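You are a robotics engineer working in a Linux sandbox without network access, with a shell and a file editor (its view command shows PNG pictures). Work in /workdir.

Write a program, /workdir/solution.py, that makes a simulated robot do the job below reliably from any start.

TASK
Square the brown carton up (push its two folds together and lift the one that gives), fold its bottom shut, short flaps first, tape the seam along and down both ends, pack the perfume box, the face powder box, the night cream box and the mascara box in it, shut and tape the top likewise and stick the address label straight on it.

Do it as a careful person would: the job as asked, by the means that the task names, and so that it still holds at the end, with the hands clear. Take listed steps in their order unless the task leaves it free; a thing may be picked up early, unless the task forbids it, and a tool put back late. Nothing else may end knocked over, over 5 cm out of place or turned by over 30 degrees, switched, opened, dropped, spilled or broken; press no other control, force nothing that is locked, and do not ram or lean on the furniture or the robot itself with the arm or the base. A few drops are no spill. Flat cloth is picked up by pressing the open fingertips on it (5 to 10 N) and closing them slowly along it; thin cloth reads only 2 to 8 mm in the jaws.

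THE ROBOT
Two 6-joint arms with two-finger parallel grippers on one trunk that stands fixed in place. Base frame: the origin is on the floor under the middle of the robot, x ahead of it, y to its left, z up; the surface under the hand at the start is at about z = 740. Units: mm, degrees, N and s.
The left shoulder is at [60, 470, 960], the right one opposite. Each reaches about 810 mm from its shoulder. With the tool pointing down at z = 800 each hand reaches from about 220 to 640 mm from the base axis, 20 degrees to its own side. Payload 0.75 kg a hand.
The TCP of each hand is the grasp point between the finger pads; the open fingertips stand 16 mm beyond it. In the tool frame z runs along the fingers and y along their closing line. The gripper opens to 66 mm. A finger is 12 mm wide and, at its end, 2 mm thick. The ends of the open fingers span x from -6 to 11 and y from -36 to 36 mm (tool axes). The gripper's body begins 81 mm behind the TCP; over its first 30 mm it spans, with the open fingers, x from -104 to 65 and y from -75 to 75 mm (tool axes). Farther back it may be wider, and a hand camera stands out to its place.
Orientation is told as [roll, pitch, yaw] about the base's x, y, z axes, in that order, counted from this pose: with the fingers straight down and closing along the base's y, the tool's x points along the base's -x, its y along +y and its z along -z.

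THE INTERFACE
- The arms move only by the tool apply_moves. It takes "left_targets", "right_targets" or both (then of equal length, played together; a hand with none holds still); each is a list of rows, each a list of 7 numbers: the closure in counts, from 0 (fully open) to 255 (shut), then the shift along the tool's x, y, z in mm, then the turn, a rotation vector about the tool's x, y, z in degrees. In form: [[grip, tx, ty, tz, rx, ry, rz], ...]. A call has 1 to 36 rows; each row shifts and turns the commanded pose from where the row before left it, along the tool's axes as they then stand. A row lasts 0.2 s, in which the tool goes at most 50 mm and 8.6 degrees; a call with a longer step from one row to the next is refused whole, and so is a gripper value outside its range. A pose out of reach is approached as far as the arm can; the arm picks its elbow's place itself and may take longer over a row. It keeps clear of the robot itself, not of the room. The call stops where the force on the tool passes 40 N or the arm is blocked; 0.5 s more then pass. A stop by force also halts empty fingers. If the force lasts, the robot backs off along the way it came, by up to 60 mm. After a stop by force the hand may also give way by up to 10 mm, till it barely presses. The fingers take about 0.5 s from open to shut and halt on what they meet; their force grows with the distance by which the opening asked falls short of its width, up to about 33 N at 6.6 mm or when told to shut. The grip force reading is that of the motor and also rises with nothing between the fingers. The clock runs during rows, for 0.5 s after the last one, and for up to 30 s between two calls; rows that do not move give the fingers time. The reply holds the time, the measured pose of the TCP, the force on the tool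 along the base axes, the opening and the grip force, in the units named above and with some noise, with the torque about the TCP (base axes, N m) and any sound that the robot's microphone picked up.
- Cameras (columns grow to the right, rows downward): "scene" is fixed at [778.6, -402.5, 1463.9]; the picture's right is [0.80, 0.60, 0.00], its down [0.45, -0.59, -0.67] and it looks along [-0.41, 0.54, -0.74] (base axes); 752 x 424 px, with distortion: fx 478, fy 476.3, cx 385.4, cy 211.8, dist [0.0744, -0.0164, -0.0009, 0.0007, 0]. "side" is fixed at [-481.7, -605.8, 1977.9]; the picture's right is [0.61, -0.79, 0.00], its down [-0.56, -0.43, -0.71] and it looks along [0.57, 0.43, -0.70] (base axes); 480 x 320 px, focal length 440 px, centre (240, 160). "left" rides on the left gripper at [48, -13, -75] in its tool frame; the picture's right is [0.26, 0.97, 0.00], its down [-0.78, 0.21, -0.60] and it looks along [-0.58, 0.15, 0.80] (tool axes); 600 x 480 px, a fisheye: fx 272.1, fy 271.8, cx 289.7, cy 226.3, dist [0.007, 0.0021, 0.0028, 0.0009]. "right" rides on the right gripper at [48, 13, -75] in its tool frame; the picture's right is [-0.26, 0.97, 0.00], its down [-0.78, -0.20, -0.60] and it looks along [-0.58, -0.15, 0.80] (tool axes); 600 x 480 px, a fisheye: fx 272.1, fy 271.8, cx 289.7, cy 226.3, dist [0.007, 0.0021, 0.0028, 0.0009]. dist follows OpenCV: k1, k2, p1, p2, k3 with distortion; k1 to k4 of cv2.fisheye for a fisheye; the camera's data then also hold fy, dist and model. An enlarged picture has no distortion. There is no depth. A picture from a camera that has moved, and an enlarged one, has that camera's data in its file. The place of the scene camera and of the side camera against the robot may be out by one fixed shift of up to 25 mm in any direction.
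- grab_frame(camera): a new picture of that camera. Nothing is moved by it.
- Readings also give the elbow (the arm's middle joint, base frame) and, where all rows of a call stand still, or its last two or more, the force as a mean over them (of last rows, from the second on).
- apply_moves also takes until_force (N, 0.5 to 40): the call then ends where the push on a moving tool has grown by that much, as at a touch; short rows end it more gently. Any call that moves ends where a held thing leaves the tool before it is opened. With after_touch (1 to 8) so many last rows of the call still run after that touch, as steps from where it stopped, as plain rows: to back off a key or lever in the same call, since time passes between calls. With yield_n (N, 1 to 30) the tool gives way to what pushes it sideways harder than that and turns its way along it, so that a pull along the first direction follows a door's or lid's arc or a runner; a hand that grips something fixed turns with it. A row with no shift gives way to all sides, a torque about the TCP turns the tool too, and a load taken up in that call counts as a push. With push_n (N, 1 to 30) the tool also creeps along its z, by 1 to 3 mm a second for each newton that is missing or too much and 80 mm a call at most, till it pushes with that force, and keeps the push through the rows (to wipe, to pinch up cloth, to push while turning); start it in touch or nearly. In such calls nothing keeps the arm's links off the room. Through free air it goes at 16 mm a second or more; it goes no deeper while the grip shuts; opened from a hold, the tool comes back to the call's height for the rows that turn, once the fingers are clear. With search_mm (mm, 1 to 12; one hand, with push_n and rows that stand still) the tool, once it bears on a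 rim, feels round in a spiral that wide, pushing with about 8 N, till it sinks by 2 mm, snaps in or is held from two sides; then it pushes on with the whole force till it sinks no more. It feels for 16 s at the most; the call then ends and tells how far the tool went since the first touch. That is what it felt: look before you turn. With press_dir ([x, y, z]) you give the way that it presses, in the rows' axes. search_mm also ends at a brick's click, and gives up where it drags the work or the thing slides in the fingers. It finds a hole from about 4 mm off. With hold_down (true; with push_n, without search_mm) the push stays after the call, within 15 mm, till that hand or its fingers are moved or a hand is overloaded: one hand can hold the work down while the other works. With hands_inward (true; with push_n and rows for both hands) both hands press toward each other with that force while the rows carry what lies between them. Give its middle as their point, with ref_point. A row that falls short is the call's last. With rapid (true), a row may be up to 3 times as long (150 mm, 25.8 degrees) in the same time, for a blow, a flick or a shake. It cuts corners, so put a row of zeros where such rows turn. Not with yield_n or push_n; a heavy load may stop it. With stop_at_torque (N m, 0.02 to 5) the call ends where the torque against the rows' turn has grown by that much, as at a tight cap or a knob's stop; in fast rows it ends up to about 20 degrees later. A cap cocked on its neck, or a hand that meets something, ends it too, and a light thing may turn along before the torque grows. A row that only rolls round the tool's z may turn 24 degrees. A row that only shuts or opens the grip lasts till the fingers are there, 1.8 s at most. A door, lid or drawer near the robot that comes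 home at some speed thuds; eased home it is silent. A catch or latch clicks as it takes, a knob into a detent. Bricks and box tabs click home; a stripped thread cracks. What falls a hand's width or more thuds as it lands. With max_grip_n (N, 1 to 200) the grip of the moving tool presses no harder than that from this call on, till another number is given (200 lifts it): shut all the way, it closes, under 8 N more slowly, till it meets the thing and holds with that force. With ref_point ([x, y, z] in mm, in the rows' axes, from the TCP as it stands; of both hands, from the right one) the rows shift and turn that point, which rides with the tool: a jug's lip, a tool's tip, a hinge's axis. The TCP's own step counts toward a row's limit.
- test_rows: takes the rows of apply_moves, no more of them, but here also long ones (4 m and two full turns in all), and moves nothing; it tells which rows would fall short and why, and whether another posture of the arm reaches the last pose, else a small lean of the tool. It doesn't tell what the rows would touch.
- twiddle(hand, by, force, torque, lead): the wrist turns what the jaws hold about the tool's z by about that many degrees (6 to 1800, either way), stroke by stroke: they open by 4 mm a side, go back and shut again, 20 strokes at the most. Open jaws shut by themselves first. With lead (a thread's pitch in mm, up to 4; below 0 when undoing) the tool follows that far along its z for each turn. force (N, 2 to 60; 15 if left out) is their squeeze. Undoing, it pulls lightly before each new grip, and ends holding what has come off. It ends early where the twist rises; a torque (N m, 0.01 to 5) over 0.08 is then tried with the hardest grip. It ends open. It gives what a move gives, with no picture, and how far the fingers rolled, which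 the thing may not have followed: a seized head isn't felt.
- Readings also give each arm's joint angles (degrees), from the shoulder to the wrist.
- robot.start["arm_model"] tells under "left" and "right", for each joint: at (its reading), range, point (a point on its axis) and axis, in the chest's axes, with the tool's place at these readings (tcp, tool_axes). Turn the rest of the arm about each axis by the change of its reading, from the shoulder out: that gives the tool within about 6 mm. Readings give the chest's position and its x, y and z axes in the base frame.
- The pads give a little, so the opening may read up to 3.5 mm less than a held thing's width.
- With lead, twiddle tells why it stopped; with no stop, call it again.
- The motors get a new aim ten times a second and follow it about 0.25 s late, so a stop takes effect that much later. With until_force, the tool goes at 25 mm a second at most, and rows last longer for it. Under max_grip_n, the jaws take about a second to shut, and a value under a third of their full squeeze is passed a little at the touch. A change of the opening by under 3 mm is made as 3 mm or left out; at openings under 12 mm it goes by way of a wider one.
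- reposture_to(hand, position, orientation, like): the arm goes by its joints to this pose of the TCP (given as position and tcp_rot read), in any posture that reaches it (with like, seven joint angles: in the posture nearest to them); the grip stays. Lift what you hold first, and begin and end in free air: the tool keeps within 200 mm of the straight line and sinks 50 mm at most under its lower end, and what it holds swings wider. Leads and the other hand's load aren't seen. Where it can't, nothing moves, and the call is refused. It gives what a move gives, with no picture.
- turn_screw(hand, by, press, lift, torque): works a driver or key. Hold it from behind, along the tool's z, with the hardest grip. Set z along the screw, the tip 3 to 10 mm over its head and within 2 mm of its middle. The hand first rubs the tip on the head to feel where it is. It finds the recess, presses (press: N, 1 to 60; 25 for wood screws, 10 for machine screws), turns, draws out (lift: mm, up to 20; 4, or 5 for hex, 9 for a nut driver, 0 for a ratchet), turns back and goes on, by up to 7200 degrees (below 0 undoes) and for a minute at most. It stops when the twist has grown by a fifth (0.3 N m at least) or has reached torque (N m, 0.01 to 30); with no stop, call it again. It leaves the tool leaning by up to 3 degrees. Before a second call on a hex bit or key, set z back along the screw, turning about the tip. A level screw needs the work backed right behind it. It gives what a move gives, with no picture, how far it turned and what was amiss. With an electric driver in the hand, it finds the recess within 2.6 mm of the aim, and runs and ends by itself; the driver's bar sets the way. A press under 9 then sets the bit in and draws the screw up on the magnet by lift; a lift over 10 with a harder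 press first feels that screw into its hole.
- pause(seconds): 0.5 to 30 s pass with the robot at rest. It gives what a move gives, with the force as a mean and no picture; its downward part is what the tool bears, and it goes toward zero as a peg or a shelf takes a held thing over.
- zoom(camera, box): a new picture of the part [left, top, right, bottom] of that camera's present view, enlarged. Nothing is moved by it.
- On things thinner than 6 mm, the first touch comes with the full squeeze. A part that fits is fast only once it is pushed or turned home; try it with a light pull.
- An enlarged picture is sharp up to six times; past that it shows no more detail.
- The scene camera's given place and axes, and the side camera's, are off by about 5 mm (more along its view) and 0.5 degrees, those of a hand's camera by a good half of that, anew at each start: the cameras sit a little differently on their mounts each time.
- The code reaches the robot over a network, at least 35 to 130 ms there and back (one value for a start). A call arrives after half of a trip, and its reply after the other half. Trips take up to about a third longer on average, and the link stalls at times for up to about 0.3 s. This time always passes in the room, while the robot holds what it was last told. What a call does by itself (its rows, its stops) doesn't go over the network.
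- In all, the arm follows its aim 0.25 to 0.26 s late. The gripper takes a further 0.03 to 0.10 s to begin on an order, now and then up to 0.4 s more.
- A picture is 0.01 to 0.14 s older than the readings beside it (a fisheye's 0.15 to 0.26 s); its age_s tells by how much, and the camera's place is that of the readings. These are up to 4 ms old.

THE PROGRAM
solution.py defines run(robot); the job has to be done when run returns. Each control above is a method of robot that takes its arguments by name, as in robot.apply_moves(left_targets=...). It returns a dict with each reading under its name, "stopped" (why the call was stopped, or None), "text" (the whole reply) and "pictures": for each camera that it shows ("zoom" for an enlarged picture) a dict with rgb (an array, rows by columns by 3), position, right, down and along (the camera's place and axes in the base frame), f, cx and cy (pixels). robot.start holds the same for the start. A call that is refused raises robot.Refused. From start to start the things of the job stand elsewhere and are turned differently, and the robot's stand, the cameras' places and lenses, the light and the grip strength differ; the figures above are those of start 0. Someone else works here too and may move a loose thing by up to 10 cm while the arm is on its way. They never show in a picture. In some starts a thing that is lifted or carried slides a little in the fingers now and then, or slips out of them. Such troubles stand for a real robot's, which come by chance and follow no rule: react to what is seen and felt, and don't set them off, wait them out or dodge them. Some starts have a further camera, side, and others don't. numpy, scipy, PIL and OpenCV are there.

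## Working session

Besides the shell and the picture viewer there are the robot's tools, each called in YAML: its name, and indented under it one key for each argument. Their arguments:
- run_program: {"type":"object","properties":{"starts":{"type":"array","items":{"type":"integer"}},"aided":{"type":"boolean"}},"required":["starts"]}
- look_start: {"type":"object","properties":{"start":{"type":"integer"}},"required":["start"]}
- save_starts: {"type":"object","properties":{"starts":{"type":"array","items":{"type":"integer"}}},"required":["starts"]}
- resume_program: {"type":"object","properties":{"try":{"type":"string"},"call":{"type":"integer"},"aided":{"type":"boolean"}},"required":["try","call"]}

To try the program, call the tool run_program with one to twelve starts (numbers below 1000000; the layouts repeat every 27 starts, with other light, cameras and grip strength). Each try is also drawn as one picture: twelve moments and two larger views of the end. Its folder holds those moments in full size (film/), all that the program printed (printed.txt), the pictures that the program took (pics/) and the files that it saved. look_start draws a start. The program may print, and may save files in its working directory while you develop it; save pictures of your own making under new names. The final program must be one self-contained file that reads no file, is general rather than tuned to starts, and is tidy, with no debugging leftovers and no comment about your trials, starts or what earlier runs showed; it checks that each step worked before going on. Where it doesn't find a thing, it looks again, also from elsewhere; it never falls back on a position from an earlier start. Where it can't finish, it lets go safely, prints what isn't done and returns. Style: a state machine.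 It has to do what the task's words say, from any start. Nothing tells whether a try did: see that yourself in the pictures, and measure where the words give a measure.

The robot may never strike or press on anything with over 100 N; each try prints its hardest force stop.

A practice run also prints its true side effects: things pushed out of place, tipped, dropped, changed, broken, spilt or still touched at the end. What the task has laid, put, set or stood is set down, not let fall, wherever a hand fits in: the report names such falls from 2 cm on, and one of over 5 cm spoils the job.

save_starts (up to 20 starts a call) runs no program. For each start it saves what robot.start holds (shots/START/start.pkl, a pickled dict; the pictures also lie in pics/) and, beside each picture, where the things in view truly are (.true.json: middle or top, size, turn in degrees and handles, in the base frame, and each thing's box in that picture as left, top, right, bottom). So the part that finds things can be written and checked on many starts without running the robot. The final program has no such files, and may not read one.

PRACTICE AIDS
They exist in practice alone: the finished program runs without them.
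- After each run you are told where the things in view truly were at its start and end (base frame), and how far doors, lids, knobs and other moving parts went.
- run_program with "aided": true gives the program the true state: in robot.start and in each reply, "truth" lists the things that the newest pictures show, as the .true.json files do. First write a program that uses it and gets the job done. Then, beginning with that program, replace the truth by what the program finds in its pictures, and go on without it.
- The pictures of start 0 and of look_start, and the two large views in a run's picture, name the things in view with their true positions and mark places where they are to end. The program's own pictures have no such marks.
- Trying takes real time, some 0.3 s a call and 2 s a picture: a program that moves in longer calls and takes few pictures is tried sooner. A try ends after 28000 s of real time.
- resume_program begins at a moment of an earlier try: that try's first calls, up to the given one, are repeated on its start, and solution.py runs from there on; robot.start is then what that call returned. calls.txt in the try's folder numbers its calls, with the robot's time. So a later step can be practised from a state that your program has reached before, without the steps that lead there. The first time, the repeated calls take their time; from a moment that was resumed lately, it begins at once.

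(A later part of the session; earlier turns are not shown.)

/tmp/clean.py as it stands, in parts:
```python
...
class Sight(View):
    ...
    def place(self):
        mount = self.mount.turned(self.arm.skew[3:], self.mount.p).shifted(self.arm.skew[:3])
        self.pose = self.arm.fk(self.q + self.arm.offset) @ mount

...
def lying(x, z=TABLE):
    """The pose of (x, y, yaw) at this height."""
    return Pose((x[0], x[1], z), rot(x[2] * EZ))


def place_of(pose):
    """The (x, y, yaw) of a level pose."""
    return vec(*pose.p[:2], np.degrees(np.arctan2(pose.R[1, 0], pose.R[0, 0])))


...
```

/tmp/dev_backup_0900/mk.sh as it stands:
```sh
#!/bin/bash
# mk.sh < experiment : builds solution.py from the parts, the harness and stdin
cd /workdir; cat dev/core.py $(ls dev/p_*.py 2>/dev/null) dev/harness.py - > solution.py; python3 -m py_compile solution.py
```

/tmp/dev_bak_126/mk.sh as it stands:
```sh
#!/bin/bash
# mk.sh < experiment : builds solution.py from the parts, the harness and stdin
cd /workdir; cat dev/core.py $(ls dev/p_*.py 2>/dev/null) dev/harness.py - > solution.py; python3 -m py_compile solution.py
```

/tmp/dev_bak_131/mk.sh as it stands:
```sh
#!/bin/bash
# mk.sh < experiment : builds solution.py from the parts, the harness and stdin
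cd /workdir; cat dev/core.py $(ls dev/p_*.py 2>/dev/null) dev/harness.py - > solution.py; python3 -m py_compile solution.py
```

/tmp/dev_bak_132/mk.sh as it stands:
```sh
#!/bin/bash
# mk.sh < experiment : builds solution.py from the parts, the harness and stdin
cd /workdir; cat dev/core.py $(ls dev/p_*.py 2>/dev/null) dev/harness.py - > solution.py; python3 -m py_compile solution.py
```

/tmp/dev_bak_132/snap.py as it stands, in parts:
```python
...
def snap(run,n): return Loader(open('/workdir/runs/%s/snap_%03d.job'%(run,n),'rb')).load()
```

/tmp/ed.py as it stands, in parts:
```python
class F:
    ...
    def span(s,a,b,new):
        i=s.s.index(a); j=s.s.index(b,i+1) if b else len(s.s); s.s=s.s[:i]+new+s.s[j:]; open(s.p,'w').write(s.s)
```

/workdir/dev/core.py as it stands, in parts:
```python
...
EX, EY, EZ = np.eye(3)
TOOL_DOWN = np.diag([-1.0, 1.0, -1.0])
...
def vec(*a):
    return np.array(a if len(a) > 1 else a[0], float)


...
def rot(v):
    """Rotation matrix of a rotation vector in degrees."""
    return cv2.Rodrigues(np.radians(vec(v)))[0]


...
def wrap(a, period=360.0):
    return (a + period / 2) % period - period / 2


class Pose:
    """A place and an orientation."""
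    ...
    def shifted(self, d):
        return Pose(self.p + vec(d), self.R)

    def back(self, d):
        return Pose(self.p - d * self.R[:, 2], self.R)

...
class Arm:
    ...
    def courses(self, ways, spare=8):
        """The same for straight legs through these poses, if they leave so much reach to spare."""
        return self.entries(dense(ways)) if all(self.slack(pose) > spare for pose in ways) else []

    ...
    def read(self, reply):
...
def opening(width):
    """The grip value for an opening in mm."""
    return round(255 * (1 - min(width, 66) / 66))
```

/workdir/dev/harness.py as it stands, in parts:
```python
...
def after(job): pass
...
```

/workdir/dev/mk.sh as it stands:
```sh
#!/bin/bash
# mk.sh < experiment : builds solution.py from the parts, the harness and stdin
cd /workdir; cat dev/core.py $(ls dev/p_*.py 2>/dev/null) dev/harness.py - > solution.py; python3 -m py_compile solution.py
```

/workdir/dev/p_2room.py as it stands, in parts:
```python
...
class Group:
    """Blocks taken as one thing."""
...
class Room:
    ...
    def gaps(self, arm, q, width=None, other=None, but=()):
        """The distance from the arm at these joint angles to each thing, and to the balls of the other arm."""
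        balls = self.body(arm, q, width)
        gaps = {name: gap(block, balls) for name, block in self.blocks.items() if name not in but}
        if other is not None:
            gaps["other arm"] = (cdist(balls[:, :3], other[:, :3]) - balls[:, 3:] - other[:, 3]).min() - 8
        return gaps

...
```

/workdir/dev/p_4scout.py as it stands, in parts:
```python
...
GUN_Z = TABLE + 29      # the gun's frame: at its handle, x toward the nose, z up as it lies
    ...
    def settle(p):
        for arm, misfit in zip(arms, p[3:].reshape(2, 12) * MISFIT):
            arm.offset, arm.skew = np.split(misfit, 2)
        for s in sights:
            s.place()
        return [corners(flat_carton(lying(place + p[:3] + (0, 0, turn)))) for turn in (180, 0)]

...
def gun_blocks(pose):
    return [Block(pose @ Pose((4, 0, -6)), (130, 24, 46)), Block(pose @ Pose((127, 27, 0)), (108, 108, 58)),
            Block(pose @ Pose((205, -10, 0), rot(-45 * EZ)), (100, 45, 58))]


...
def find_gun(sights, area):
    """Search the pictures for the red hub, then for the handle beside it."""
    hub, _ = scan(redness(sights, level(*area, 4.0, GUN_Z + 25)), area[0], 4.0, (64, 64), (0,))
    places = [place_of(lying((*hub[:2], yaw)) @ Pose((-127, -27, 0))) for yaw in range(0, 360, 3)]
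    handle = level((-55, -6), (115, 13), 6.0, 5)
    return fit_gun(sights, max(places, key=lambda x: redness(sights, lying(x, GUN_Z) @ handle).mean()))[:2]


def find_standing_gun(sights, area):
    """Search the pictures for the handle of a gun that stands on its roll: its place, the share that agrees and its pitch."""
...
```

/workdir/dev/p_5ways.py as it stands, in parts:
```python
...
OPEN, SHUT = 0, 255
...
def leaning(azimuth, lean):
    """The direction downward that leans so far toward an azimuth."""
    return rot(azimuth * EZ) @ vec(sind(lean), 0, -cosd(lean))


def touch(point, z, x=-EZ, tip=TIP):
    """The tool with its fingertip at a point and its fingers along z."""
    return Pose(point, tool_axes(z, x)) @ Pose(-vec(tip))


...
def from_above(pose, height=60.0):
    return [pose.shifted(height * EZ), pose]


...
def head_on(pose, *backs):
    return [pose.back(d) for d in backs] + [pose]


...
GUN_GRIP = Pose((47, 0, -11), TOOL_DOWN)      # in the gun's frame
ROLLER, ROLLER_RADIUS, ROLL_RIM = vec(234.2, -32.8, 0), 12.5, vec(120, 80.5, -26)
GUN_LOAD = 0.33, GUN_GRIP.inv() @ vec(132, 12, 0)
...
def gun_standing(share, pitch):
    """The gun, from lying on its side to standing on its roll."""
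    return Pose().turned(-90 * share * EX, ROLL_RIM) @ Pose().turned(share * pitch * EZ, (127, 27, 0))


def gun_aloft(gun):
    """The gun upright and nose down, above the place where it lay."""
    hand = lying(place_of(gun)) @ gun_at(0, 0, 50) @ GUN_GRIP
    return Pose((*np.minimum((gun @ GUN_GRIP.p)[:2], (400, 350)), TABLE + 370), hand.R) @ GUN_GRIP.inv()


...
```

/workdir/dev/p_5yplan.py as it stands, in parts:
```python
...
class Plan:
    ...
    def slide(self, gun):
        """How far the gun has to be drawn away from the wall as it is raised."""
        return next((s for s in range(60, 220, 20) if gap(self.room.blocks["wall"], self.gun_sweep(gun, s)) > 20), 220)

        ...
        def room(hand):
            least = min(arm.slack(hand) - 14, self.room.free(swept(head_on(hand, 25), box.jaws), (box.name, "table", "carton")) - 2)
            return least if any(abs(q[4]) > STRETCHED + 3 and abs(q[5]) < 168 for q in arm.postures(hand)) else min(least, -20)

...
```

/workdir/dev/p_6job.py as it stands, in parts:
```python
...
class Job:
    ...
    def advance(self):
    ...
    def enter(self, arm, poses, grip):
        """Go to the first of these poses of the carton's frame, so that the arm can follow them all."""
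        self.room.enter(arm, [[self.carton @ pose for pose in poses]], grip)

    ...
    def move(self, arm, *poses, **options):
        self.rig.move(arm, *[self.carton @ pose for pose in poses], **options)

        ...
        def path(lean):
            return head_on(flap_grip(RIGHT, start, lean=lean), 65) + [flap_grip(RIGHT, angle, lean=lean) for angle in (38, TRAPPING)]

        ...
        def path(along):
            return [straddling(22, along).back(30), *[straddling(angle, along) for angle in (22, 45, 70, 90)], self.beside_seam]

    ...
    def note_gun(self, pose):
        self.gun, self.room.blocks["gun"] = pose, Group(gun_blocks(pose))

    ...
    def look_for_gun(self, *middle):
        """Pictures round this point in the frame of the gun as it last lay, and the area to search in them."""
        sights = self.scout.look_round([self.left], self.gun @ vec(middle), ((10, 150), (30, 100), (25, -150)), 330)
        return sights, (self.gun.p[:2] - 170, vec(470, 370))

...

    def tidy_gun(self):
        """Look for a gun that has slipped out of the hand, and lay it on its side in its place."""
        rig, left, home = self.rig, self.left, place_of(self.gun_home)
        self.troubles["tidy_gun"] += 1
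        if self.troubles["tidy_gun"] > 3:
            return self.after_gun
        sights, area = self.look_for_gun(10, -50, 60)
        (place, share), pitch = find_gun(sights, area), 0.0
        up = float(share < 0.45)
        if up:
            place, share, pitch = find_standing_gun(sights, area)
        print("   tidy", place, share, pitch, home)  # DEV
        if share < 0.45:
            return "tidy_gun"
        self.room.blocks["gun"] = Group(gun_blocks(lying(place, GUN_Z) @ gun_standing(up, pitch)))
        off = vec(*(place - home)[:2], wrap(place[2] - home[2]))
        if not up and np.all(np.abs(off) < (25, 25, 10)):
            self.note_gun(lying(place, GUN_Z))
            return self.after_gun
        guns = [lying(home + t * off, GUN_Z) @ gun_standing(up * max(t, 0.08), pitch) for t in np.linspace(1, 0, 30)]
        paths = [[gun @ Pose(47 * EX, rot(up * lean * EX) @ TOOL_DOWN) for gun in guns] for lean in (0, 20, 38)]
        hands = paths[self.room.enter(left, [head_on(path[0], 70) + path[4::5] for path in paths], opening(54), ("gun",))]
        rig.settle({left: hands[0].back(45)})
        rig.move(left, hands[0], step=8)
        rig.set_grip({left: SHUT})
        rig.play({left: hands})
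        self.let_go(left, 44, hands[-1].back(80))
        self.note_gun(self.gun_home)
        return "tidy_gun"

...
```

```bash
cd /workdir && cat dev/snap.py; cat > /tmp/g3.py <<'E'
exec(open('/workdir/dev/snap.py').read())
for run in sorted(glob.glob('runs/132_*')):
    run=run[5:]; n=[int(l.split('call ')[1].split(',')[0]) for l in open('runs/%s/printed.txt'%run) if l.startswith('== check_tape')][0]
    j=snap(run,n); L=j.left; home=place_of(j.gun_home); slide=j.plan.slide(j.gun_home); drawn=vec(max((j.gun_home@(250*EY))[0]-465,0),slide,0)
    for pitch,d in ((48,(-3,-40,3)),(-21.6,(50,-60,0))):
        off=-drawn+d; out=[]
        guns=[lying(home+t*off,GUN_Z)@gun_standing(max(t,.08),pitch) for t in np.linspace(1,0,30)]
        for lean in (0,20,38,50):
            p=[g@Pose(47*EX,rot(lean*EX)@TOOL_DOWN) for g in guns]; c=L.courses(head_on(p[0],55)+p[4::5],8)
            out.append(max((min((round(v),k) for q in qs for k,v in j.room.gaps(L,q,54,None,('gun',)).items()) for qs in c),default=None))
        print(run,home.round(),slide,pitch,out)
E
python3 /tmp/g3.py
```

```text
"""offline: job=snap('118_start39',447); for n,state in snaps(run)"""
exec(open('/workdir/dev/ol.py').read())
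class _D:
    class Refused(Exception): pass
DEV=_D()
class SceneView: pass
Sight.__setstate__=lambda s,v:None
class Loader(pickle.Unpickler):
    def persistent_load(s,k): return globals()[k]
def snaps(run): return [pickle.load(open(f,'rb'))[0:3:2] for f in sorted(glob.glob('/workdir/runs/%s/snap_*.key'%run),key=lambda f:int(f.split('_')[-1][:-4]))]
def snap(run,n): return Loader(open('/workdir/runs/%s/snap_%03d.job'%(run,n),'rb')).load()
132_start167 [369. 420.   6.] 120 48 [(-26, 'wall'), (-21, 'wall'), (10, 'wall'), (8, 'table')]
132_start167 [369. 420.   6.] 120 -21.6 [(-28, 'table'), (1, 'table'), (10, 'table'), (7, 'table')]
132_start173 [425. 445.  -7.] 80 48 [(-22, 'wall'), (-2, 'wall'), None, None]
132_start173 [425. 445.  -7.] 80 -21.6 [None, (1, 'table'), (10, 'table'), (7, 'table')]
132_start180 [474. 525.  -6.] 140 48 [(-8, 'wall'), None, None, None]
132_start180 [474. 525.  -6.] 140 -21.6 [None, (1, 'table'), (10, 'table'), (7, 'table')]
132_start186 [482. 436. -21.] 100 48 [(-6, 'wall'), None, None, None]
132_start186 [482. 436. -21.] 100 -21.6 [None, (1, 'table'), (10, 'table'), (7, 'table')]
132_start190 [336. 391.  -1.] 100 48 [(-11, 'wall'), (2, 'wall'), (11, 'table'), (8, 'table')]
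132_start190 [336. 391.  -1.] 100 -21.6 [(-28, 'table'), (0, 'perfume box'), (10, 'table'), (7, 'table')]
132_start191 [435. 443.   9.] 100 48 [(-19, 'wall'), (-17, 'wall'), (11, 'table'), (8, 'table')]
132_start191 [435. 443.   9.] 100 -21.6 [(-28, 'table'), (1, 'table'), (10, 'table'), (7, 'table')]
132_start193 [361. 441.  -5.] 140 48 [(-10, 'wall'), (9, 'wall'), (11, 'table'), (8, 'table')]
132_start193 [361. 441.  -5.] 140 -21.6 [(-28, 'table'), (1, 'table'), (10, 'table'), (7, 'table')]
132_start195 [417. 454.   6.] 100 48 [(-29, 'wall'), (-24, 'wall'), (6, 'wall'), (8, 'table')]
132_start195 [417. 454.   6.] 100 -21.6 [(-28, 'table'), (1, 'table'), (10, 'table'), (7, 'table')]
```

```bash
cd /workdir && sed -i 's/for lean in (0,20,38,50):/for lean,t in ((0,-25),(20,-25),(38,-25),(38,-40),(20,25)):/; s/rot(lean\*EX)@TOOL_DOWN/rot(lean*EX)@rot(t*EY)@TOOL_DOWN/; s/,(-21.6,(50,-60,0)))/,)/' /tmp/g3.py; python3 /tmp/g3.py
```

```text
132_start167 [369. 420.   6.] 120 48 [None, (13, 'wall'), (9, 'table'), (9, 'table'), (-9, 'wall')]
132_start173 [425. 445.  -7.] 80 48 [None, (15, 'table'), (9, 'table'), (9, 'table'), None]
132_start180 [474. 525.  -6.] 140 48 [(12, 'wall'), (15, 'table'), (9, 'table'), (9, 'table'), None]
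132_start186 [482. 436. -21.] 100 48 [(-6, 'wall'), (15, 'table'), (9, 'table'), (9, 'table'), None]
132_start190 [336. 391.  -1.] 100 48 [None, (15, 'table'), (9, 'table'), (9, 'table'), None]
132_start191 [435. 443.   9.] 100 48 [None, (15, 'table'), (9, 'table'), (9, 'table'), None]
132_start193 [361. 441.  -5.] 140 48 [None, (15, 'table'), (9, 'table'), (1, 'night cream box'), None]
132_start195 [417. 454.   6.] 100 48 [None, (11, 'wall'), (9, 'table'), (9, 'table'), None]
```

```bash
cd /workdir && cat > /tmp/e.py <<'E'
import sys; sys.path.insert(0,'/workdir/dev'); from ed import F
f=F('p_6job.py')
f.span('''        paths = [[gun @ Pose(47 * EX''','''        rig.settle({left: hands[0].back(45)})''','''        paths = [[gun @ grip for gun in guns] for grip in (SLANTED_GRIPS if up else [GUN_GRIP.back(6)])]
        hands = paths[self.room.enter(left, [head_on(path[0], 55) + path[4::5] for path in paths], opening(54), ("gun",))]
''')
f=F('p_5ways.py')
f.rep('''ROLLER, ROLLER_RADIUS, ROLL_RIM''','''SLANTED_GRIPS = [Pose(47 * EX, rot(across * EX) @ rot(along * EY) @ TOOL_DOWN) for across, along in ((20, -25), (38, 0), (38, -25))]
ROLLER, ROLLER_RADIUS, ROLL_RIM''')
E
python3 /tmp/e.py; dev/mk.sh < /tmp/x1.txt
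```

```text
(no output)
```

resume_program:
  try: "132_start186"
  call: 1108
  aided: true

```text
start 186: the program ran to its end; ended at 1850 s after 64 calls; force stops 0; side effects: pc carton back top is still touched; picture: runs/138_start186/film.png
truly, at the start (base frame, mm): perfume box middle [330.0, 302.0, 757.0], turned -179.0 degrees; brown carton inside top [448.0, 107.0, 813.0], turned -115.0 degrees; face powder box middle [401.0, -224.0, 752.0], turned -21.0 degrees; night cream box middle [552.0, 250.0, 758.0], turned -74.0 degrees; mascara box middle [350.0, -346.0, 751.0], turned -81.0 degrees; address label middle [532.0, -281.0, 815.0], turned -73.0 degrees; brown carton right bottom flap middle [340.0, -30.0, 744.0], turned to -0.0 degrees (shut 90.0, open 0.0); brown carton right wall middle [410.0, -63.0, 744.0], turned to 2.0 degrees (shut 90.0, open 0.0); brown carton back bottom flap middle [350.0, -1.0, 751.0], turned to 0.0 degrees (shut 90.0, open 0.0); brown carton back wall middle [423.0, -36.0, 751.0], turned to 178.0 degrees (shut 90.0, open 0.0); brown carton right top flap middle [480.0, -96.0, 744.0], turned to -0.0 degrees (shut 90.0, open 0.0); brown carton back top flap middle [497.0, -71.0, 751.0], turned to 0.0 degrees (shut 90.0, open 0.0); brown carton left bottom flap middle [426.0, 151.0, 748.0], turned to 0.0 degrees (shut 90.0, open 0.0); brown carton front bottom flap middle [410.0, 125.0, 742.0], turned to 0.0 degrees (shut 90.0, open 0.0); brown carton left wall middle [496.0, 118.0, 748.0], turned to 2.0 degrees (shut 90.0, open 0.0); brown carton front top flap middle [557.0, 55.0, 742.0], turned to 0.0 degrees (shut 90.0, open 0.0)
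truly, at the end (base frame, mm): brown carton middle [357.0, 170.0, 787.0], turned 21.0 degrees; address label middle [532.0, -281.0, 815.0], turned -73.0 degrees; brown carton back top flap middle [395.0, 69.0, 833.0], turned to 90.1 degrees (shut 90.0, open 0.0); brown carton back wall middle [408.0, 36.0, 787.0], turned to 90.1 degrees (shut 90.0, open 0.0); brown carton right top flap middle [444.0, 127.0, 829.0], turned to 89.7 degrees (shut 90.0, open 0.0); brown carton left top flap middle [321.0, 80.0, 829.0], turned to 89.7 degrees (shut 90.0, open 0.0); brown carton front top flap middle [370.0, 137.0, 833.0], turned to 90.1 degrees (shut 90.0, open 0.0); brown carton back bottom flap middle [395.0, 69.0, 742.0], turned to 90.0 degrees (shut 90.0, open 0.0); brown carton right wall middle [478.0, 139.0, 787.0], turned to 89.9 degrees (shut 90.0, open 0.0); brown carton left wall middle [287.0, 67.0, 787.0], turned to 89.9 degrees (shut 90.0, open 0.0); label feeder middle [592.0, -263.0, 777.0], turned -73.0 degrees; carton leaflet middle [817.0, 54.0, 873.0], turned -80.0 degrees; red tape gun middle [564.0, 427.0, 769.0], turned -15.0 degrees
truly, parts that move: brown carton right bottom flap turns from 90 (shut) to 0 (open) degrees: -0 at the start, -0 to -0 on the way, -0 at the end; brown carton right wall turns from 90 (shut) to 0 (open) degrees: 2 at the start, 2 to 89.9 on the way, 89.9 at the end; brown carton back bottom flap turns from 90 (shut) to 0 (open) degrees: 0 at the start, 0 to 90 on the way, 90 at the end; brown carton back wall turns from 90 (shut) to 0 (open) degrees: 178 at the start, 90.1 to 178 on the way, 90.1 at the end; brown carton right top flap turns from 90 (shut) to 0 (open) degrees: -0 at the start, -0 to 89.8 on the way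, 89.7 at the end; brown carton back top flap turns from 90 (shut) to 0 (open) degrees: 0 at the start, 0 to 90.2 on the way, 90.1 at the end; brown carton left bottom flap turns from 90 (shut) to 0 (open) degrees: 0 at the start, 0 to 0 on the way, 0 at the end; brown carton front bottom flap turns from 90 (shut) to 0 (open) degrees: 0 at the start, 0 to 0 on the way, 0 at the end
93.0, 797.0], 18)
    20 21.8 (-2 2 -6) ([549.0, 409.0, 781.0], 5)
    25 21.8 (-3 0 -4) ([563.0, 428.0, 776.0], 12)
  gun ([564.0, 427.0, 769.0], [[469.0, 435.0, 769.0]], -15.0, 0)
== tidy_gun (call 1159, 1835 s)
   tidy [479.1 427.5 -15.9] 0.9705882352941176 0.0 [482.4 436.3 -21. ]
  gun ([564.0, 427.0, 769.0], [[469.0, 435.0, 769.0]], -15.0, 0)
== end at check_tape (call 1172, 1850 s) 2 to do
--------------------------------------------------------------------------------------------------------------------------------------------------------------------------------------------------------------------------------------------------------------------------------------------------------------------------------------------------------------------------------------------------------------------------------------------------------------------------------------------------------------------------------------------------------------------------------------------------------------------------------------------------------------------------------------------------------------------------------------------------------------------------------------------------------------------------------------------------------------------------------------------------------------------------------------------------------------------------------------------------------------------------------------------------------------------------------------------------------------------------------------------------------------------------------------------------------------------------------------------------------------------------------------------------------------------------------------------------------------------------------------------------------------------------------------------------------------------------------------------------------------------------------------------------------------------------------------------------------------------------------------------------------------------------------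----------------------------------------------------------------------------------------------------------------------------------------------------------------------------------------------------------------------------------------------------------------------------------------------------------------------------------------------------------------------------------------------------------------------------------------------------------------------------------------------------
```

```bash
cd /workdir; grep -v "^---" runs/138_start186/printed.txt | cut -c1-200 | tail -n +8; rm -f runs/138_start186/snap_*
```

```text
  gun ([514.0, 366.0, 827.0], [[469.0, 387.0, 908.0]], -24.0, 90)
== tidy_gun (call 1126, 1795 s)
   tidy [375.  309.4 -25.2] 0.8321167883211679 48.0 [482.4 436.3 -21. ]
   enter left 0 [-11.  46.  67.  48. 103.   5.] [ 10.  29. 113. -36.  14.  23.] 15
    0 21.8 (0 -3 1) ([515.0, 366.0, 829.0], 69)
    5 21.8 (-1 -1 -2) ([520.0, 373.0, 822.0], 51)
    10 21.8 (-1 0 -5) ([527.0, 381.0, 808.0], 35)
    15 21.8 (0 0 -3) ([538.0, 393.0, 797.0], 18)
    20 21.8 (-2 2 -6) ([549.0, 409.0, 781.0], 5)
    25 21.8 (-3 0 -4) ([563.0, 428.0, 776.0], 12)
  gun ([564.0, 427.0, 769.0], [[469.0, 435.0, 769.0]], -15.0, 0)
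== tidy_gun (call 1159, 1835 s)
   tidy [479.1 427.5 -15.9] 0.9705882352941176 0.0 [482.4 436.3 -21. ]
  gun ([564.0, 427.0, 769.0], [[469.0, 435.0, 769.0]], -15.0, 0)
== end at check_tape (call 1172, 1850 s) 2 to do
```

```bash
cd /workdir && cat > /tmp/e.py <<'E'
import sys; sys.path.insert(0,'/workdir/dev'); from ed import F
f=F('p_6job.py')
f.span('''        guns = [lying(home + t * off''','''        hands = paths[self.room.enter(left, [head_on(path[0], 55)''','''        paths = [[lying(home + t * off, GUN_Z) @ gun_standing(up * t, pitch) @ slanted_grip(across * (0.2 + 0.8 * t), along)
                  for t in np.linspace(1, 0, 30)] for across, along in up * vec([(20, -25), (38, 0), (38, -25)])]
''')
f=F('p_5ways.py')
f.span('SLANTED_GRIPS =','ROLLER, ROLLER_RADIUS, ROLL_RIM','')
f.rep('''def gun_aloft(gun):''','''def slanted_grip(across, along):
    """A grip on the gun that keeps the hand off the table and the wall while the gun stands."""
    return Pose(47 * EX, rot(across * EX) @ rot(along * EY) @ TOOL_DOWN)


def gun_aloft(gun):''')
E
python3 /tmp/e.py; sed -i 's/tr\[:15\]/tr[:25]/' /tmp/x1.txt; dev/mk.sh < /tmp/x1.txt
```

```text
(no output)
```

resume_program:
  try: "132_start186"
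  call: 1108
  aided: true

```text
start 186: the program ran to its end; ended at 1830 s after 49 calls; force stops 0; side effects: pc carton back top is still touched; picture: runs/139_start186/film.png
truly, at the start (base frame, mm): perfume box middle [330.0, 302.0, 757.0], turned -179.0 degrees; brown carton inside top [448.0, 107.0, 813.0], turned -115.0 degrees; face powder box middle [401.0, -224.0, 752.0], turned -21.0 degrees; night cream box middle [552.0, 250.0, 758.0], turned -74.0 degrees; mascara box middle [350.0, -346.0, 751.0], turned -81.0 degrees; address label middle [532.0, -281.0, 815.0], turned -73.0 degrees; brown carton right bottom flap middle [340.0, -30.0, 744.0], turned to -0.0 degrees (shut 90.0, open 0.0); brown carton right wall middle [410.0, -63.0, 744.0], turned to 2.0 degrees (shut 90.0, open 0.0); brown carton back bottom flap middle [350.0, -1.0, 751.0], turned to 0.0 degrees (shut 90.0, open 0.0); brown carton back wall middle [423.0, -36.0, 751.0], turned to 178.0 degrees (shut 90.0, open 0.0); brown carton right top flap middle [480.0, -96.0, 744.0], turned to -0.0 degrees (shut 90.0, open 0.0); brown carton back top flap middle [497.0, -71.0, 751.0], turned to 0.0 degrees (shut 90.0, open 0.0); brown carton left bottom flap middle [426.0, 151.0, 748.0], turned to 0.0 degrees (shut 90.0, open 0.0); brown carton front bottom flap middle [410.0, 125.0, 742.0], turned to 0.0 degrees (shut 90.0, open 0.0); brown carton left wall middle [496.0, 118.0, 748.0], turned to 2.0 degrees (shut 90.0, open 0.0); brown carton front top flap middle [557.0, 55.0, 742.0], turned to 0.0 degrees (shut 90.0, open 0.0)
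truly, at the end (base frame, mm): brown carton middle [357.0, 170.0, 787.0], turned 21.0 degrees; address label middle [532.0, -281.0, 815.0], turned -73.0 degrees; brown carton back top flap middle [395.0, 69.0, 833.0], turned to 90.1 degrees (shut 90.0, open 0.0); brown carton back wall middle [408.0, 36.0, 787.0], turned to 90.1 degrees (shut 90.0, open 0.0); brown carton right top flap middle [444.0, 127.0, 829.0], turned to 89.8 degrees (shut 90.0, open 0.0); brown carton left top flap middle [321.0, 80.0, 829.0], turned to 89.8 degrees (shut 90.0, open 0.0); brown carton front top flap middle [370.0, 137.0, 833.0], turned to 90.1 degrees (shut 90.0, open 0.0); brown carton back bottom flap middle [395.0, 69.0, 742.0], turned to 90.0 degrees (shut 90.0, open 0.0); brown carton right wall middle [478.0, 139.0, 787.0], turned to 89.9 degrees (shut 90.0, open 0.0); brown carton left wall middle [287.0, 67.0, 787.0], turned to 89.9 degrees (shut 90.0, open 0.0); label feeder middle [592.0, -263.0, 777.0], turned -73.0 degrees; red tape gun middle [508.0, 392.0, 827.0], turned -45.0 degrees; carton leaflet middle [817.0, 54.0, 873.0], turned -80.0 degrees
truly, parts that move: brown carton right bottom flap turns from 90 (shut) to 0 (open) degrees: -0 at the start, -0 to -0 on the way, -0 at the end; brown carton right wall turns from 90 (shut) to 0 (open) degrees: 2 at the start, 2 to 89.9 on the way, 89.9 at the end; brown carton back bottom flap turns from 90 (shut) to 0 (open) degrees: 0 at the start, 0 to 90 on the way, 90 at the end; brown carton back wall turns from 90 (shut) to 0 (open) degrees: 178 at the start, 90.1 to 178 on the way, 90.1 at the end; brown carton right top flap turns from 90 (shut) to 0 (open) degrees: -0 at the start, -0 to 89.8 on the way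, 89.8 at the end; brown carton back top flap turns from 90 (shut) to 0 (open) degrees: 0 at the start, 0 to 90.2 on the way, 90.1 at the end; brown carton left bottom flap turns from 90 (shut) to 0 (open) degrees: 0 at the start, 0 to 0 on the way, 0 at the end; brown carton front bottom flap turns from 90 (shut) to 0 (open) degrees: 0 at the start, 0 to 0 on the way, 0 at the end
709198813057 48.0 [482.4 436.3 -21. ]
tidy_gun: the left arm has no posture for its way
  gun ([508.0, 392.0, 827.0], [[474.0, 427.0, 908.0]], -45.0, 90)
== back_off (call 1153, 1828 s)
  gun ([508.0, 392.0, 827.0], [[474.0, 427.0, 908.0]], -45.0, 90)
== tidy_gun (call 1155, 1829 s)
  gun ([508.0, 392.0, 827.0], [[474.0, 427.0, 908.0]], -45.0, 90)
== end at check_tape (call 1157, 1830 s) 2 to do
--------------------------------------------------------------------------------------------------------------------------------------------------------------------------------------------------------------------------------------------------------------------------------------------------------------------------------------------------------------------------------------------------------------------------------------------------------------------------------------------------------------------------------------------------------------------------------------------------------------------------------------------------------------------------------------------------------------------------------------------------------------------------------------------------------------------------------------------------------------------------------------------------------------------------------------------------------------------------------------------------------------------------------------------------------------------------------------------------------------------------------------------------------------------------------------------------------------------------------------------------------------------------------------------------------------------------------------------------------------------------------------------------------------------------------------------------------------------------------------------------------------------------------------------------------------------------------------------------------------------------------------------------------------------------------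----------------------------------------------------------------------------------------------------------------------------------------------------------------------------------------------------------------------------------------------------------------------------------------------------------------------------------------------------------------------------------------------------------------------------------------------------------------------------------------------------
```

```bash
cd /workdir; grep -v "^---" runs/139_start186/printed.txt | cut -c1-200 | tail -n +8; rm -f runs/139_start186/snap_*
```

```text
  gun ([493.0, 409.0, 822.0], [[445.0, 458.0, 886.0]], -46.0, 90)
== tidy_gun (call 1126, 1797 s)
   tidy [362.2 390.2 -46.3] 0.8844984802431611 48.0 [482.4 436.3 -21. ]
tidy_gun: the left arm has no posture for its way
  gun ([508.0, 392.0, 827.0], [[474.0, 427.0, 908.0]], -45.0, 90)
== back_off (call 1139, 1814 s)
  gun ([508.0, 392.0, 827.0], [[474.0, 427.0, 908.0]], -45.0, 90)
== tidy_gun (call 1141, 1816 s)
   tidy [362.2 390.3 -46.4] 0.8753709198813057 48.0 [482.4 436.3 -21. ]
tidy_gun: the left arm has no posture for its way
  gun ([508.0, 392.0, 827.0], [[474.0, 427.0, 908.0]], -45.0, 90)
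== back_off (call 1153, 1828 s)
  gun ([508.0, 392.0, 827.0], [[474.0, 427.0, 908.0]], -45.0, 90)
== tidy_gun (call 1155, 1829 s)
  gun ([508.0, 392.0, 827.0], [[474.0, 427.0, 908.0]], -45.0, 90)
== end at check_tape (call 1157, 1830 s) 2 to do
```

```bash
cd /workdir && cat > /tmp/g3.py <<'E'
exec(open('/workdir/dev/snap.py').read())
j=snap('132_start186',625); L=j.left; home=place_of(j.gun_home); off=vec(362,390,-46)-home
for a,b in product((20,38,55),(-25,-35,0)):
    p=[lying(home+t*off,GUN_Z)@gun_standing(t,48)@slanted_grip(a*(.2+.8*t),b) for t in np.linspace(1,0,30)]; c=L.courses(head_on(p[0],55)+p[4::5],4)
    print(a,b,max((min((round(v),k) for q in qs for k,v in j.room.gaps(L,q,54,None,('gun',)).items()) for qs in c),default=None))
E
python3 /tmp/g3.py
```

```text
20 -25 None
20 -35 None
20 0 None
38 -25 None
38 -35 None
38 0 None
55 -25 None
55 -35 None
55 0 None
```

```bash
cd /workdir && sed -i 's/rig.play({left:tr\[:25\]})/rig.play({left:tr[:14]},{left:[SHUT]*12+[OPEN]*2})/' /tmp/x1.txt; dev/mk.sh < /tmp/x1.txt
```

```text
(no output)
```

resume_program:
  try: "132_start186"
  call: 1108
  aided: true

```text
start 186: the program ran to its end; ended at 1828 s after 49 calls; force stops 0; side effects: pc carton back top is still touched; picture: runs/140_start186/film.png
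truly, at the start (base frame, mm): perfume box middle [330.0, 302.0, 757.0], turned -179.0 degrees; brown carton inside top [448.0, 107.0, 813.0], turned -115.0 degrees; face powder box middle [401.0, -224.0, 752.0], turned -21.0 degrees; night cream box middle [552.0, 250.0, 758.0], turned -74.0 degrees; mascara box middle [350.0, -346.0, 751.0], turned -81.0 degrees; address label middle [532.0, -281.0, 815.0], turned -73.0 degrees; brown carton right bottom flap middle [340.0, -30.0, 744.0], turned to -0.0 degrees (shut 90.0, open 0.0); brown carton right wall middle [410.0, -63.0, 744.0], turned to 2.0 degrees (shut 90.0, open 0.0); brown carton back bottom flap middle [350.0, -1.0, 751.0], turned to 0.0 degrees (shut 90.0, open 0.0); brown carton back wall middle [423.0, -36.0, 751.0], turned to 178.0 degrees (shut 90.0, open 0.0); brown carton right top flap middle [480.0, -96.0, 744.0], turned to -0.0 degrees (shut 90.0, open 0.0); brown carton back top flap middle [497.0, -71.0, 751.0], turned to 0.0 degrees (shut 90.0, open 0.0); brown carton left bottom flap middle [426.0, 151.0, 748.0], turned to 0.0 degrees (shut 90.0, open 0.0); brown carton front bottom flap middle [410.0, 125.0, 742.0], turned to 0.0 degrees (shut 90.0, open 0.0); brown carton left wall middle [496.0, 118.0, 748.0], turned to 2.0 degrees (shut 90.0, open 0.0); brown carton front top flap middle [557.0, 55.0, 742.0], turned to 0.0 degrees (shut 90.0, open 0.0)
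truly, at the end (base frame, mm): brown carton middle [357.0, 170.0, 787.0], turned 21.0 degrees; address label middle [532.0, -281.0, 815.0], turned -73.0 degrees; brown carton back top flap middle [395.0, 69.0, 833.0], turned to 90.1 degrees (shut 90.0, open 0.0); brown carton back wall middle [408.0, 36.0, 787.0], turned to 90.1 degrees (shut 90.0, open 0.0); brown carton right top flap middle [444.0, 127.0, 829.0], turned to 89.8 degrees (shut 90.0, open 0.0); brown carton left top flap middle [321.0, 80.0, 829.0], turned to 89.8 degrees (shut 90.0, open 0.0); brown carton front top flap middle [370.0, 137.0, 833.0], turned to 90.1 degrees (shut 90.0, open 0.0); brown carton back bottom flap middle [395.0, 69.0, 742.0], turned to 90.0 degrees (shut 90.0, open 0.0); brown carton right wall middle [478.0, 139.0, 787.0], turned to 89.9 degrees (shut 90.0, open 0.0); brown carton left wall middle [287.0, 67.0, 787.0], turned to 89.9 degrees (shut 90.0, open 0.0); red tape gun middle [553.0, 355.0, 827.0], turned -26.0 degrees; label feeder middle [592.0, -263.0, 777.0], turned -73.0 degrees; carton leaflet middle [817.0, 54.0, 873.0], turned -80.0 degrees
truly, parts that move: brown carton right bottom flap turns from 90 (shut) to 0 (open) degrees: -0 at the start, -0 to -0 on the way, -0 at the end; brown carton right wall turns from 90 (shut) to 0 (open) degrees: 2 at the start, 2 to 89.9 on the way, 89.9 at the end; brown carton back bottom flap turns from 90 (shut) to 0 (open) degrees: 0 at the start, 0 to 90 on the way, 90 at the end; brown carton back wall turns from 90 (shut) to 0 (open) degrees: 178 at the start, 90.1 to 178 on the way, 90.1 at the end; brown carton right top flap turns from 90 (shut) to 0 (open) degrees: -0 at the start, -0 to 89.8 on the way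, 89.8 at the end; brown carton back top flap turns from 90 (shut) to 0 (open) degrees: 0 at the start, 0 to 90.2 on the way, 90.1 at the end; brown carton left bottom flap turns from 90 (shut) to 0 (open) degrees: 0 at the start, 0 to 0 on the way, 0 at the end; brown carton front bottom flap turns from 90 (shut) to 0 (open) degrees: 0 at the start, 0 to 0 on the way, 0 at the end
122302158273 48.0 [482.4 436.3 -21. ]
tidy_gun: the left arm has no posture for its way
  gun ([553.0, 355.0, 827.0], [[509.0, 376.0, 908.0]], -26.0, 90)
== back_off (call 1153, 1825 s)
  gun ([553.0, 355.0, 827.0], [[509.0, 376.0, 908.0]], -26.0, 90)
== tidy_gun (call 1155, 1826 s)
  gun ([553.0, 355.0, 827.0], [[509.0, 376.0, 908.0]], -26.0, 90)
== end at check_tape (call 1157, 1828 s) 2 to do
--------------------------------------------------------------------------------------------------------------------------------------------------------------------------------------------------------------------------------------------------------------------------------------------------------------------------------------------------------------------------------------------------------------------------------------------------------------------------------------------------------------------------------------------------------------------------------------------------------------------------------------------------------------------------------------------------------------------------------------------------------------------------------------------------------------------------------------------------------------------------------------------------------------------------------------------------------------------------------------------------------------------------------------------------------------------------------------------------------------------------------------------------------------------------------------------------------------------------------------------------------------------------------------------------------------------------------------------------------------------------------------------------------------------------------------------------------------------------------------------------------------------------------------------------------------------------------------------------------------------------------------------------------------------------------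----------------------------------------------------------------------------------------------------------------------------------------------------------------------------------------------------------------------------------------------------------------------------------------------------------------------------------------------------------------------------------------------------------------------------------------------------------------------------------------------------
```

```bash
cd /workdir; grep -v "^---" runs/140_start186/printed.txt | cut -c1-200 | tail -n +8; rm -f runs/140_start186/snap_*
```

```text
  gun ([553.0, 355.0, 827.0], [[509.0, 376.0, 908.0]], -26.0, 90)
== tidy_gun (call 1126, 1794 s)
   tidy [411.9 302.7 -27.5] 0.8494623655913979 48.0 [482.4 436.3 -21. ]
tidy_gun: the left arm has no posture for its way
  gun ([553.0, 355.0, 827.0], [[509.0, 376.0, 908.0]], -26.0, 90)
== back_off (call 1139, 1812 s)
  gun ([553.0, 355.0, 827.0], [[509.0, 376.0, 908.0]], -26.0, 90)
== tidy_gun (call 1141, 1813 s)
   tidy [412.4 302.  -27.1] 0.8597122302158273 48.0 [482.4 436.3 -21. ]
tidy_gun: the left arm has no posture for its way
  gun ([553.0, 355.0, 827.0], [[509.0, 376.0, 908.0]], -26.0, 90)
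== back_off (call 1153, 1825 s)
  gun ([553.0, 355.0, 827.0], [[509.0, 376.0, 908.0]], -26.0, 90)
== tidy_gun (call 1155, 1826 s)
  gun ([553.0, 355.0, 827.0], [[509.0, 376.0, 908.0]], -26.0, 90)
== end at check_tape (call 1157, 1828 s) 2 to do
```

```bash
cd /workdir && cat >> /tmp/x1.txt <<'E'
    self.advance(); self.advance()
    sights,area=self.look_for_gun(10,-50,60); place,share,pitch=find_standing_gun(sights,area); print(place,share,pitch)
    if pitch>0:
        G=lambda p: lying(place,GUN_Z)@Pose(np.radians(p-48)*54*EX)@gun_standing(1,p)
        self.room.blocks['gun']=Group(gun_blocks(G(48)))
        H=[touch(G(p)@vec(20,-14,0),leaning(place[2],15)) for p in np.linspace(48,-18,12)]
        self.room.enter(left,[from_above(H[0],70)],SHUT,('gun','table')); rig.move(left,*H,step=6); rig.move(left,H[-1].shifted(120*EZ),step=10); self.room.blocks['gun']=Group(gun_blocks(G(-21))); after(self)
E
dev/mk.sh < /tmp/x1.txt
```

```text
(no output)
```

resume_program:
  try: "132_start186"
  call: 1108
  aided: true

```text
start 186: the program ran to its end; ended at 1856 s after 59 calls; force stops 0; side effects: pc carton back top is still touched; picture: runs/141_start186/film.png
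truly, at the start (base frame, mm): perfume box middle [330.0, 302.0, 757.0], turned -179.0 degrees; brown carton inside top [448.0, 107.0, 813.0], turned -115.0 degrees; face powder box middle [401.0, -224.0, 752.0], turned -21.0 degrees; night cream box middle [552.0, 250.0, 758.0], turned -74.0 degrees; mascara box middle [350.0, -346.0, 751.0], turned -81.0 degrees; address label middle [532.0, -281.0, 815.0], turned -73.0 degrees; brown carton right bottom flap middle [340.0, -30.0, 744.0], turned to -0.0 degrees (shut 90.0, open 0.0); brown carton right wall middle [410.0, -63.0, 744.0], turned to 2.0 degrees (shut 90.0, open 0.0); brown carton back bottom flap middle [350.0, -1.0, 751.0], turned to 0.0 degrees (shut 90.0, open 0.0); brown carton back wall middle [423.0, -36.0, 751.0], turned to 178.0 degrees (shut 90.0, open 0.0); brown carton right top flap middle [480.0, -96.0, 744.0], turned to -0.0 degrees (shut 90.0, open 0.0); brown carton back top flap middle [497.0, -71.0, 751.0], turned to 0.0 degrees (shut 90.0, open 0.0); brown carton left bottom flap middle [426.0, 151.0, 748.0], turned to 0.0 degrees (shut 90.0, open 0.0); brown carton front bottom flap middle [410.0, 125.0, 742.0], turned to 0.0 degrees (shut 90.0, open 0.0); brown carton left wall middle [496.0, 118.0, 748.0], turned to 2.0 degrees (shut 90.0, open 0.0); brown carton front top flap middle [557.0, 55.0, 742.0], turned to 0.0 degrees (shut 90.0, open 0.0)
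truly, at the end (base frame, mm): brown carton middle [357.0, 170.0, 787.0], turned 21.0 degrees; address label middle [532.0, -281.0, 815.0], turned -73.0 degrees; brown carton back top flap middle [395.0, 69.0, 833.0], turned to 90.1 degrees (shut 90.0, open 0.0); brown carton back wall middle [408.0, 36.0, 787.0], turned to 90.1 degrees (shut 90.0, open 0.0); brown carton right top flap middle [444.0, 127.0, 829.0], turned to 89.7 degrees (shut 90.0, open 0.0); brown carton left top flap middle [321.0, 80.0, 829.0], turned to 89.7 degrees (shut 90.0, open 0.0); brown carton front top flap middle [370.0, 137.0, 833.0], turned to 90.0 degrees (shut 90.0, open 0.0); brown carton back bottom flap middle [395.0, 69.0, 742.0], turned to 90.0 degrees (shut 90.0, open 0.0); brown carton right wall middle [478.0, 139.0, 787.0], turned to 89.9 degrees (shut 90.0, open 0.0); brown carton left wall middle [287.0, 67.0, 787.0], turned to 89.9 degrees (shut 90.0, open 0.0); label feeder middle [592.0, -263.0, 777.0], turned -73.0 degrees; red tape gun middle [463.0, 424.0, 789.0], turned -36.0 degrees; carton leaflet middle [817.0, 54.0, 873.0], turned -80.0 degrees
truly, parts that move: brown carton right bottom flap turns from 90 (shut) to 0 (open) degrees: -0 at the start, -0 to -0 on the way, -0 at the end; brown carton right wall turns from 90 (shut) to 0 (open) degrees: 2 at the start, 2 to 89.9 on the way, 89.9 at the end; brown carton back bottom flap turns from 90 (shut) to 0 (open) degrees: 0 at the start, 0 to 90 on the way, 90 at the end; brown carton back wall turns from 90 (shut) to 0 (open) degrees: 178 at the start, 90.1 to 178 on the way, 90.1 at the end; brown carton right top flap turns from 90 (shut) to 0 (open) degrees: -0 at the start, -0 to 89.8 on the way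, 89.7 at the end; brown carton back top flap turns from 90 (shut) to 0 (open) degrees: 0 at the start, 0 to 90.2 on the way, 90.1 at the end; brown carton left bottom flap turns from 90 (shut) to 0 (open) degrees: 0 at the start, 0 to 0 on the way, 0 at the end; brown carton front bottom flap turns from 90 (shut) to 0 (open) degrees: 0 at the start, 0 to 0 on the way, 0 at the end
 38.  92. -82.] [  9.  38.  92. -10.  49.  -5.] -36
tidy_gun: no room for the left hand
  gun ([463.0, 424.0, 789.0], [[387.0, 479.0, 772.0]], -36.0, 90)
== back_off (call 1163, 1853 s)
  gun ([463.0, 424.0, 789.0], [[387.0, 479.0, 772.0]], -36.0, 90)
== tidy_gun (call 1165, 1854 s)
  gun ([463.0, 424.0, 789.0], [[387.0, 479.0, 772.0]], -36.0, 90)
== end at check_tape (call 1167, 1856 s) 2 to do
--------------------------------------------------------------------------------------------------------------------------------------------------------------------------------------------------------------------------------------------------------------------------------------------------------------------------------------------------------------------------------------------------------------------------------------------------------------------------------------------------------------------------------------------------------------------------------------------------------------------------------------------------------------------------------------------------------------------------------------------------------------------------------------------------------------------------------------------------------------------------------------------------------------------------------------------------------------------------------------------------------------------------------------------------------------------------------------------------------------------------------------------------------------------------------------------------------------------------------------------------------------------------------------------------------------------------------------------------------------------------------------------------------------------------------------------------------------------------------------------------------------------------------------------------------------------------------------------------------------------------------------------------------------------------------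----------------------------------------------------------------------------------------------------------------------------------------------------------------------------------------------------------------------------------------------------------------------------------------------------------------------------------------------------------------------------------------------------------------------------------------------------------------------------------------------------
```

```bash
cd /workdir; grep -v "^---" runs/141_start186/printed.txt | cut -c1-200 | tail -n +4; rm -f runs/141_start186/snap_*
```

```text
  gun ([554.0, 358.0, 827.0], [[514.0, 387.0, 908.0]], -36.0, 90)
[403.3 339.1 -42.7] 0.8154362416107382 48.0
   enter left 0 [ 10.  18.  80.   9.  69. -35.] [ 10.  22.  89.  10.  57. -37.] 152
  gun ([463.0, 424.0, 789.0], [[387.0, 479.0, 772.0]], -36.0, 90)
== tidy_gun (call 1136, 1824 s)
   tidy [333.5 386.8 -37.1] 0.9464882943143813 -21.6 [482.4 436.3 -21. ]
   enter left 1 [-21.  44.  87.  38.  92. -82.] [  9.  38.  92. -10.  49.  -5.] -36
tidy_gun: no room for the left hand
  gun ([463.0, 424.0, 789.0], [[387.0, 479.0, 772.0]], -36.0, 90)
== back_off (call 1149, 1840 s)
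  gun ([463.0, 424.0, 789.0], [[387.0, 479.0, 772.0]], -36.0, 90)
== tidy_gun (call 1151, 1841 s)
   tidy [333.6 386.5 -37.1] 0.9461279461279462 -21.6 [482.4 436.3 -21. ]
   enter left 1 [-21.  44.  87.  38.  92. -82.] [  9.  38.  92. -10.  49.  -5.] -36
tidy_gun: no room for the left hand
  gun ([463.0, 424.0, 789.0], [[387.0, 479.0, 772.0]], -36.0, 90)
== back_off (call 1163, 1853 s)
  gun ([463.0, 424.0, 789.0], [[387.0, 479.0, 772.0]], -36.0, 90)
== tidy_gun (call 1165, 1854 s)
  gun ([463.0, 424.0, 789.0], [[387.0, 479.0, 772.0]], -36.0, 90)
== end at check_tape (call 1167, 1856 s) 2 to do
```

```bash
cd /workdir && cat > /tmp/e.py <<'E'
import sys; sys.path.insert(0,'/workdir/dev'); from ed import F
f=F('p_6job.py')
f.span('''    def tidy_gun(self):''','''        rig.settle({left: hands[0].back(45)})''','''    def tidy_gun(self):
        """Look for a gun that has slipped out of the hand, and lay it on its side in its place."""
        rig, left, home = self.rig, self.left, place_of(self.gun_home)
        self.troubles["stray gun"] += 1
        if self.troubles["stray gun"] > 3:
            return self.after_gun
        sights, area = self.look_for_gun(10, -50, 60)
        (place, share), pitch = find_gun(sights, area), 0.0
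        if share < 0.45:
            place, share, pitch = find_standing_gun(sights, area)
        print("   tidy", place, share, pitch, home)  # DEV
        if share < 0.45:
            return "tidy_gun"
        off, steps = vec(*(place - home)[:2], wrap(place[2] - home[2])), np.linspace(1, 0, 30)
        if pitch:
            self.room.blocks["gun"] = Group(gun_blocks(lying(place, GUN_Z) @ gun_standing(1, pitch)))
            grips = [[laying(pitch, way, t) for t in steps] for way in LAYING]
        else:
            self.note_gun(lying(place, GUN_Z))
            if np.all(np.abs(off) < (25, 25, 10)):
                return self.after_gun
            grips = [[GUN_GRIP.back(6) for _ in steps]]
        paths = [[lying(home + t * off, GUN_Z) @ grip for t, grip in zip(steps, way)] for way in grips]
        hands = paths[self.room.enter(left, [head_on(path[0], 55) + path[4::5] for path in paths], opening(58), ("gun",))]
''')
f=F('p_5ways.py')
f.span('def slanted_grip','def gun_aloft','''def laying(pitch, way, t):
    """The hand on a standing gun as it lays that down, with t going from 1 to 0."""
    first, last, along, end = way
    slant = rot((last + t * (first - last)) * EX) @ rot(along * EY)
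    return gun_standing(end + t * (1 - end), pitch) @ Pose(47 * EX, slant @ TOOL_DOWN)


LAYING = [(20, 4, -25, 0), (38, 8, 0, 0), (38, 8, -25, 0), (90, 90, 0, 0.4), (90, 90, -30, 0.4)]
"""The hand's slant across the handle at first and at last, its slant along it, and how far the gun stands when it is let go."""


''')
E
python3 /tmp/e.py; dev/mk.sh < /tmp/x1.txt
```

```text
(no output)
```

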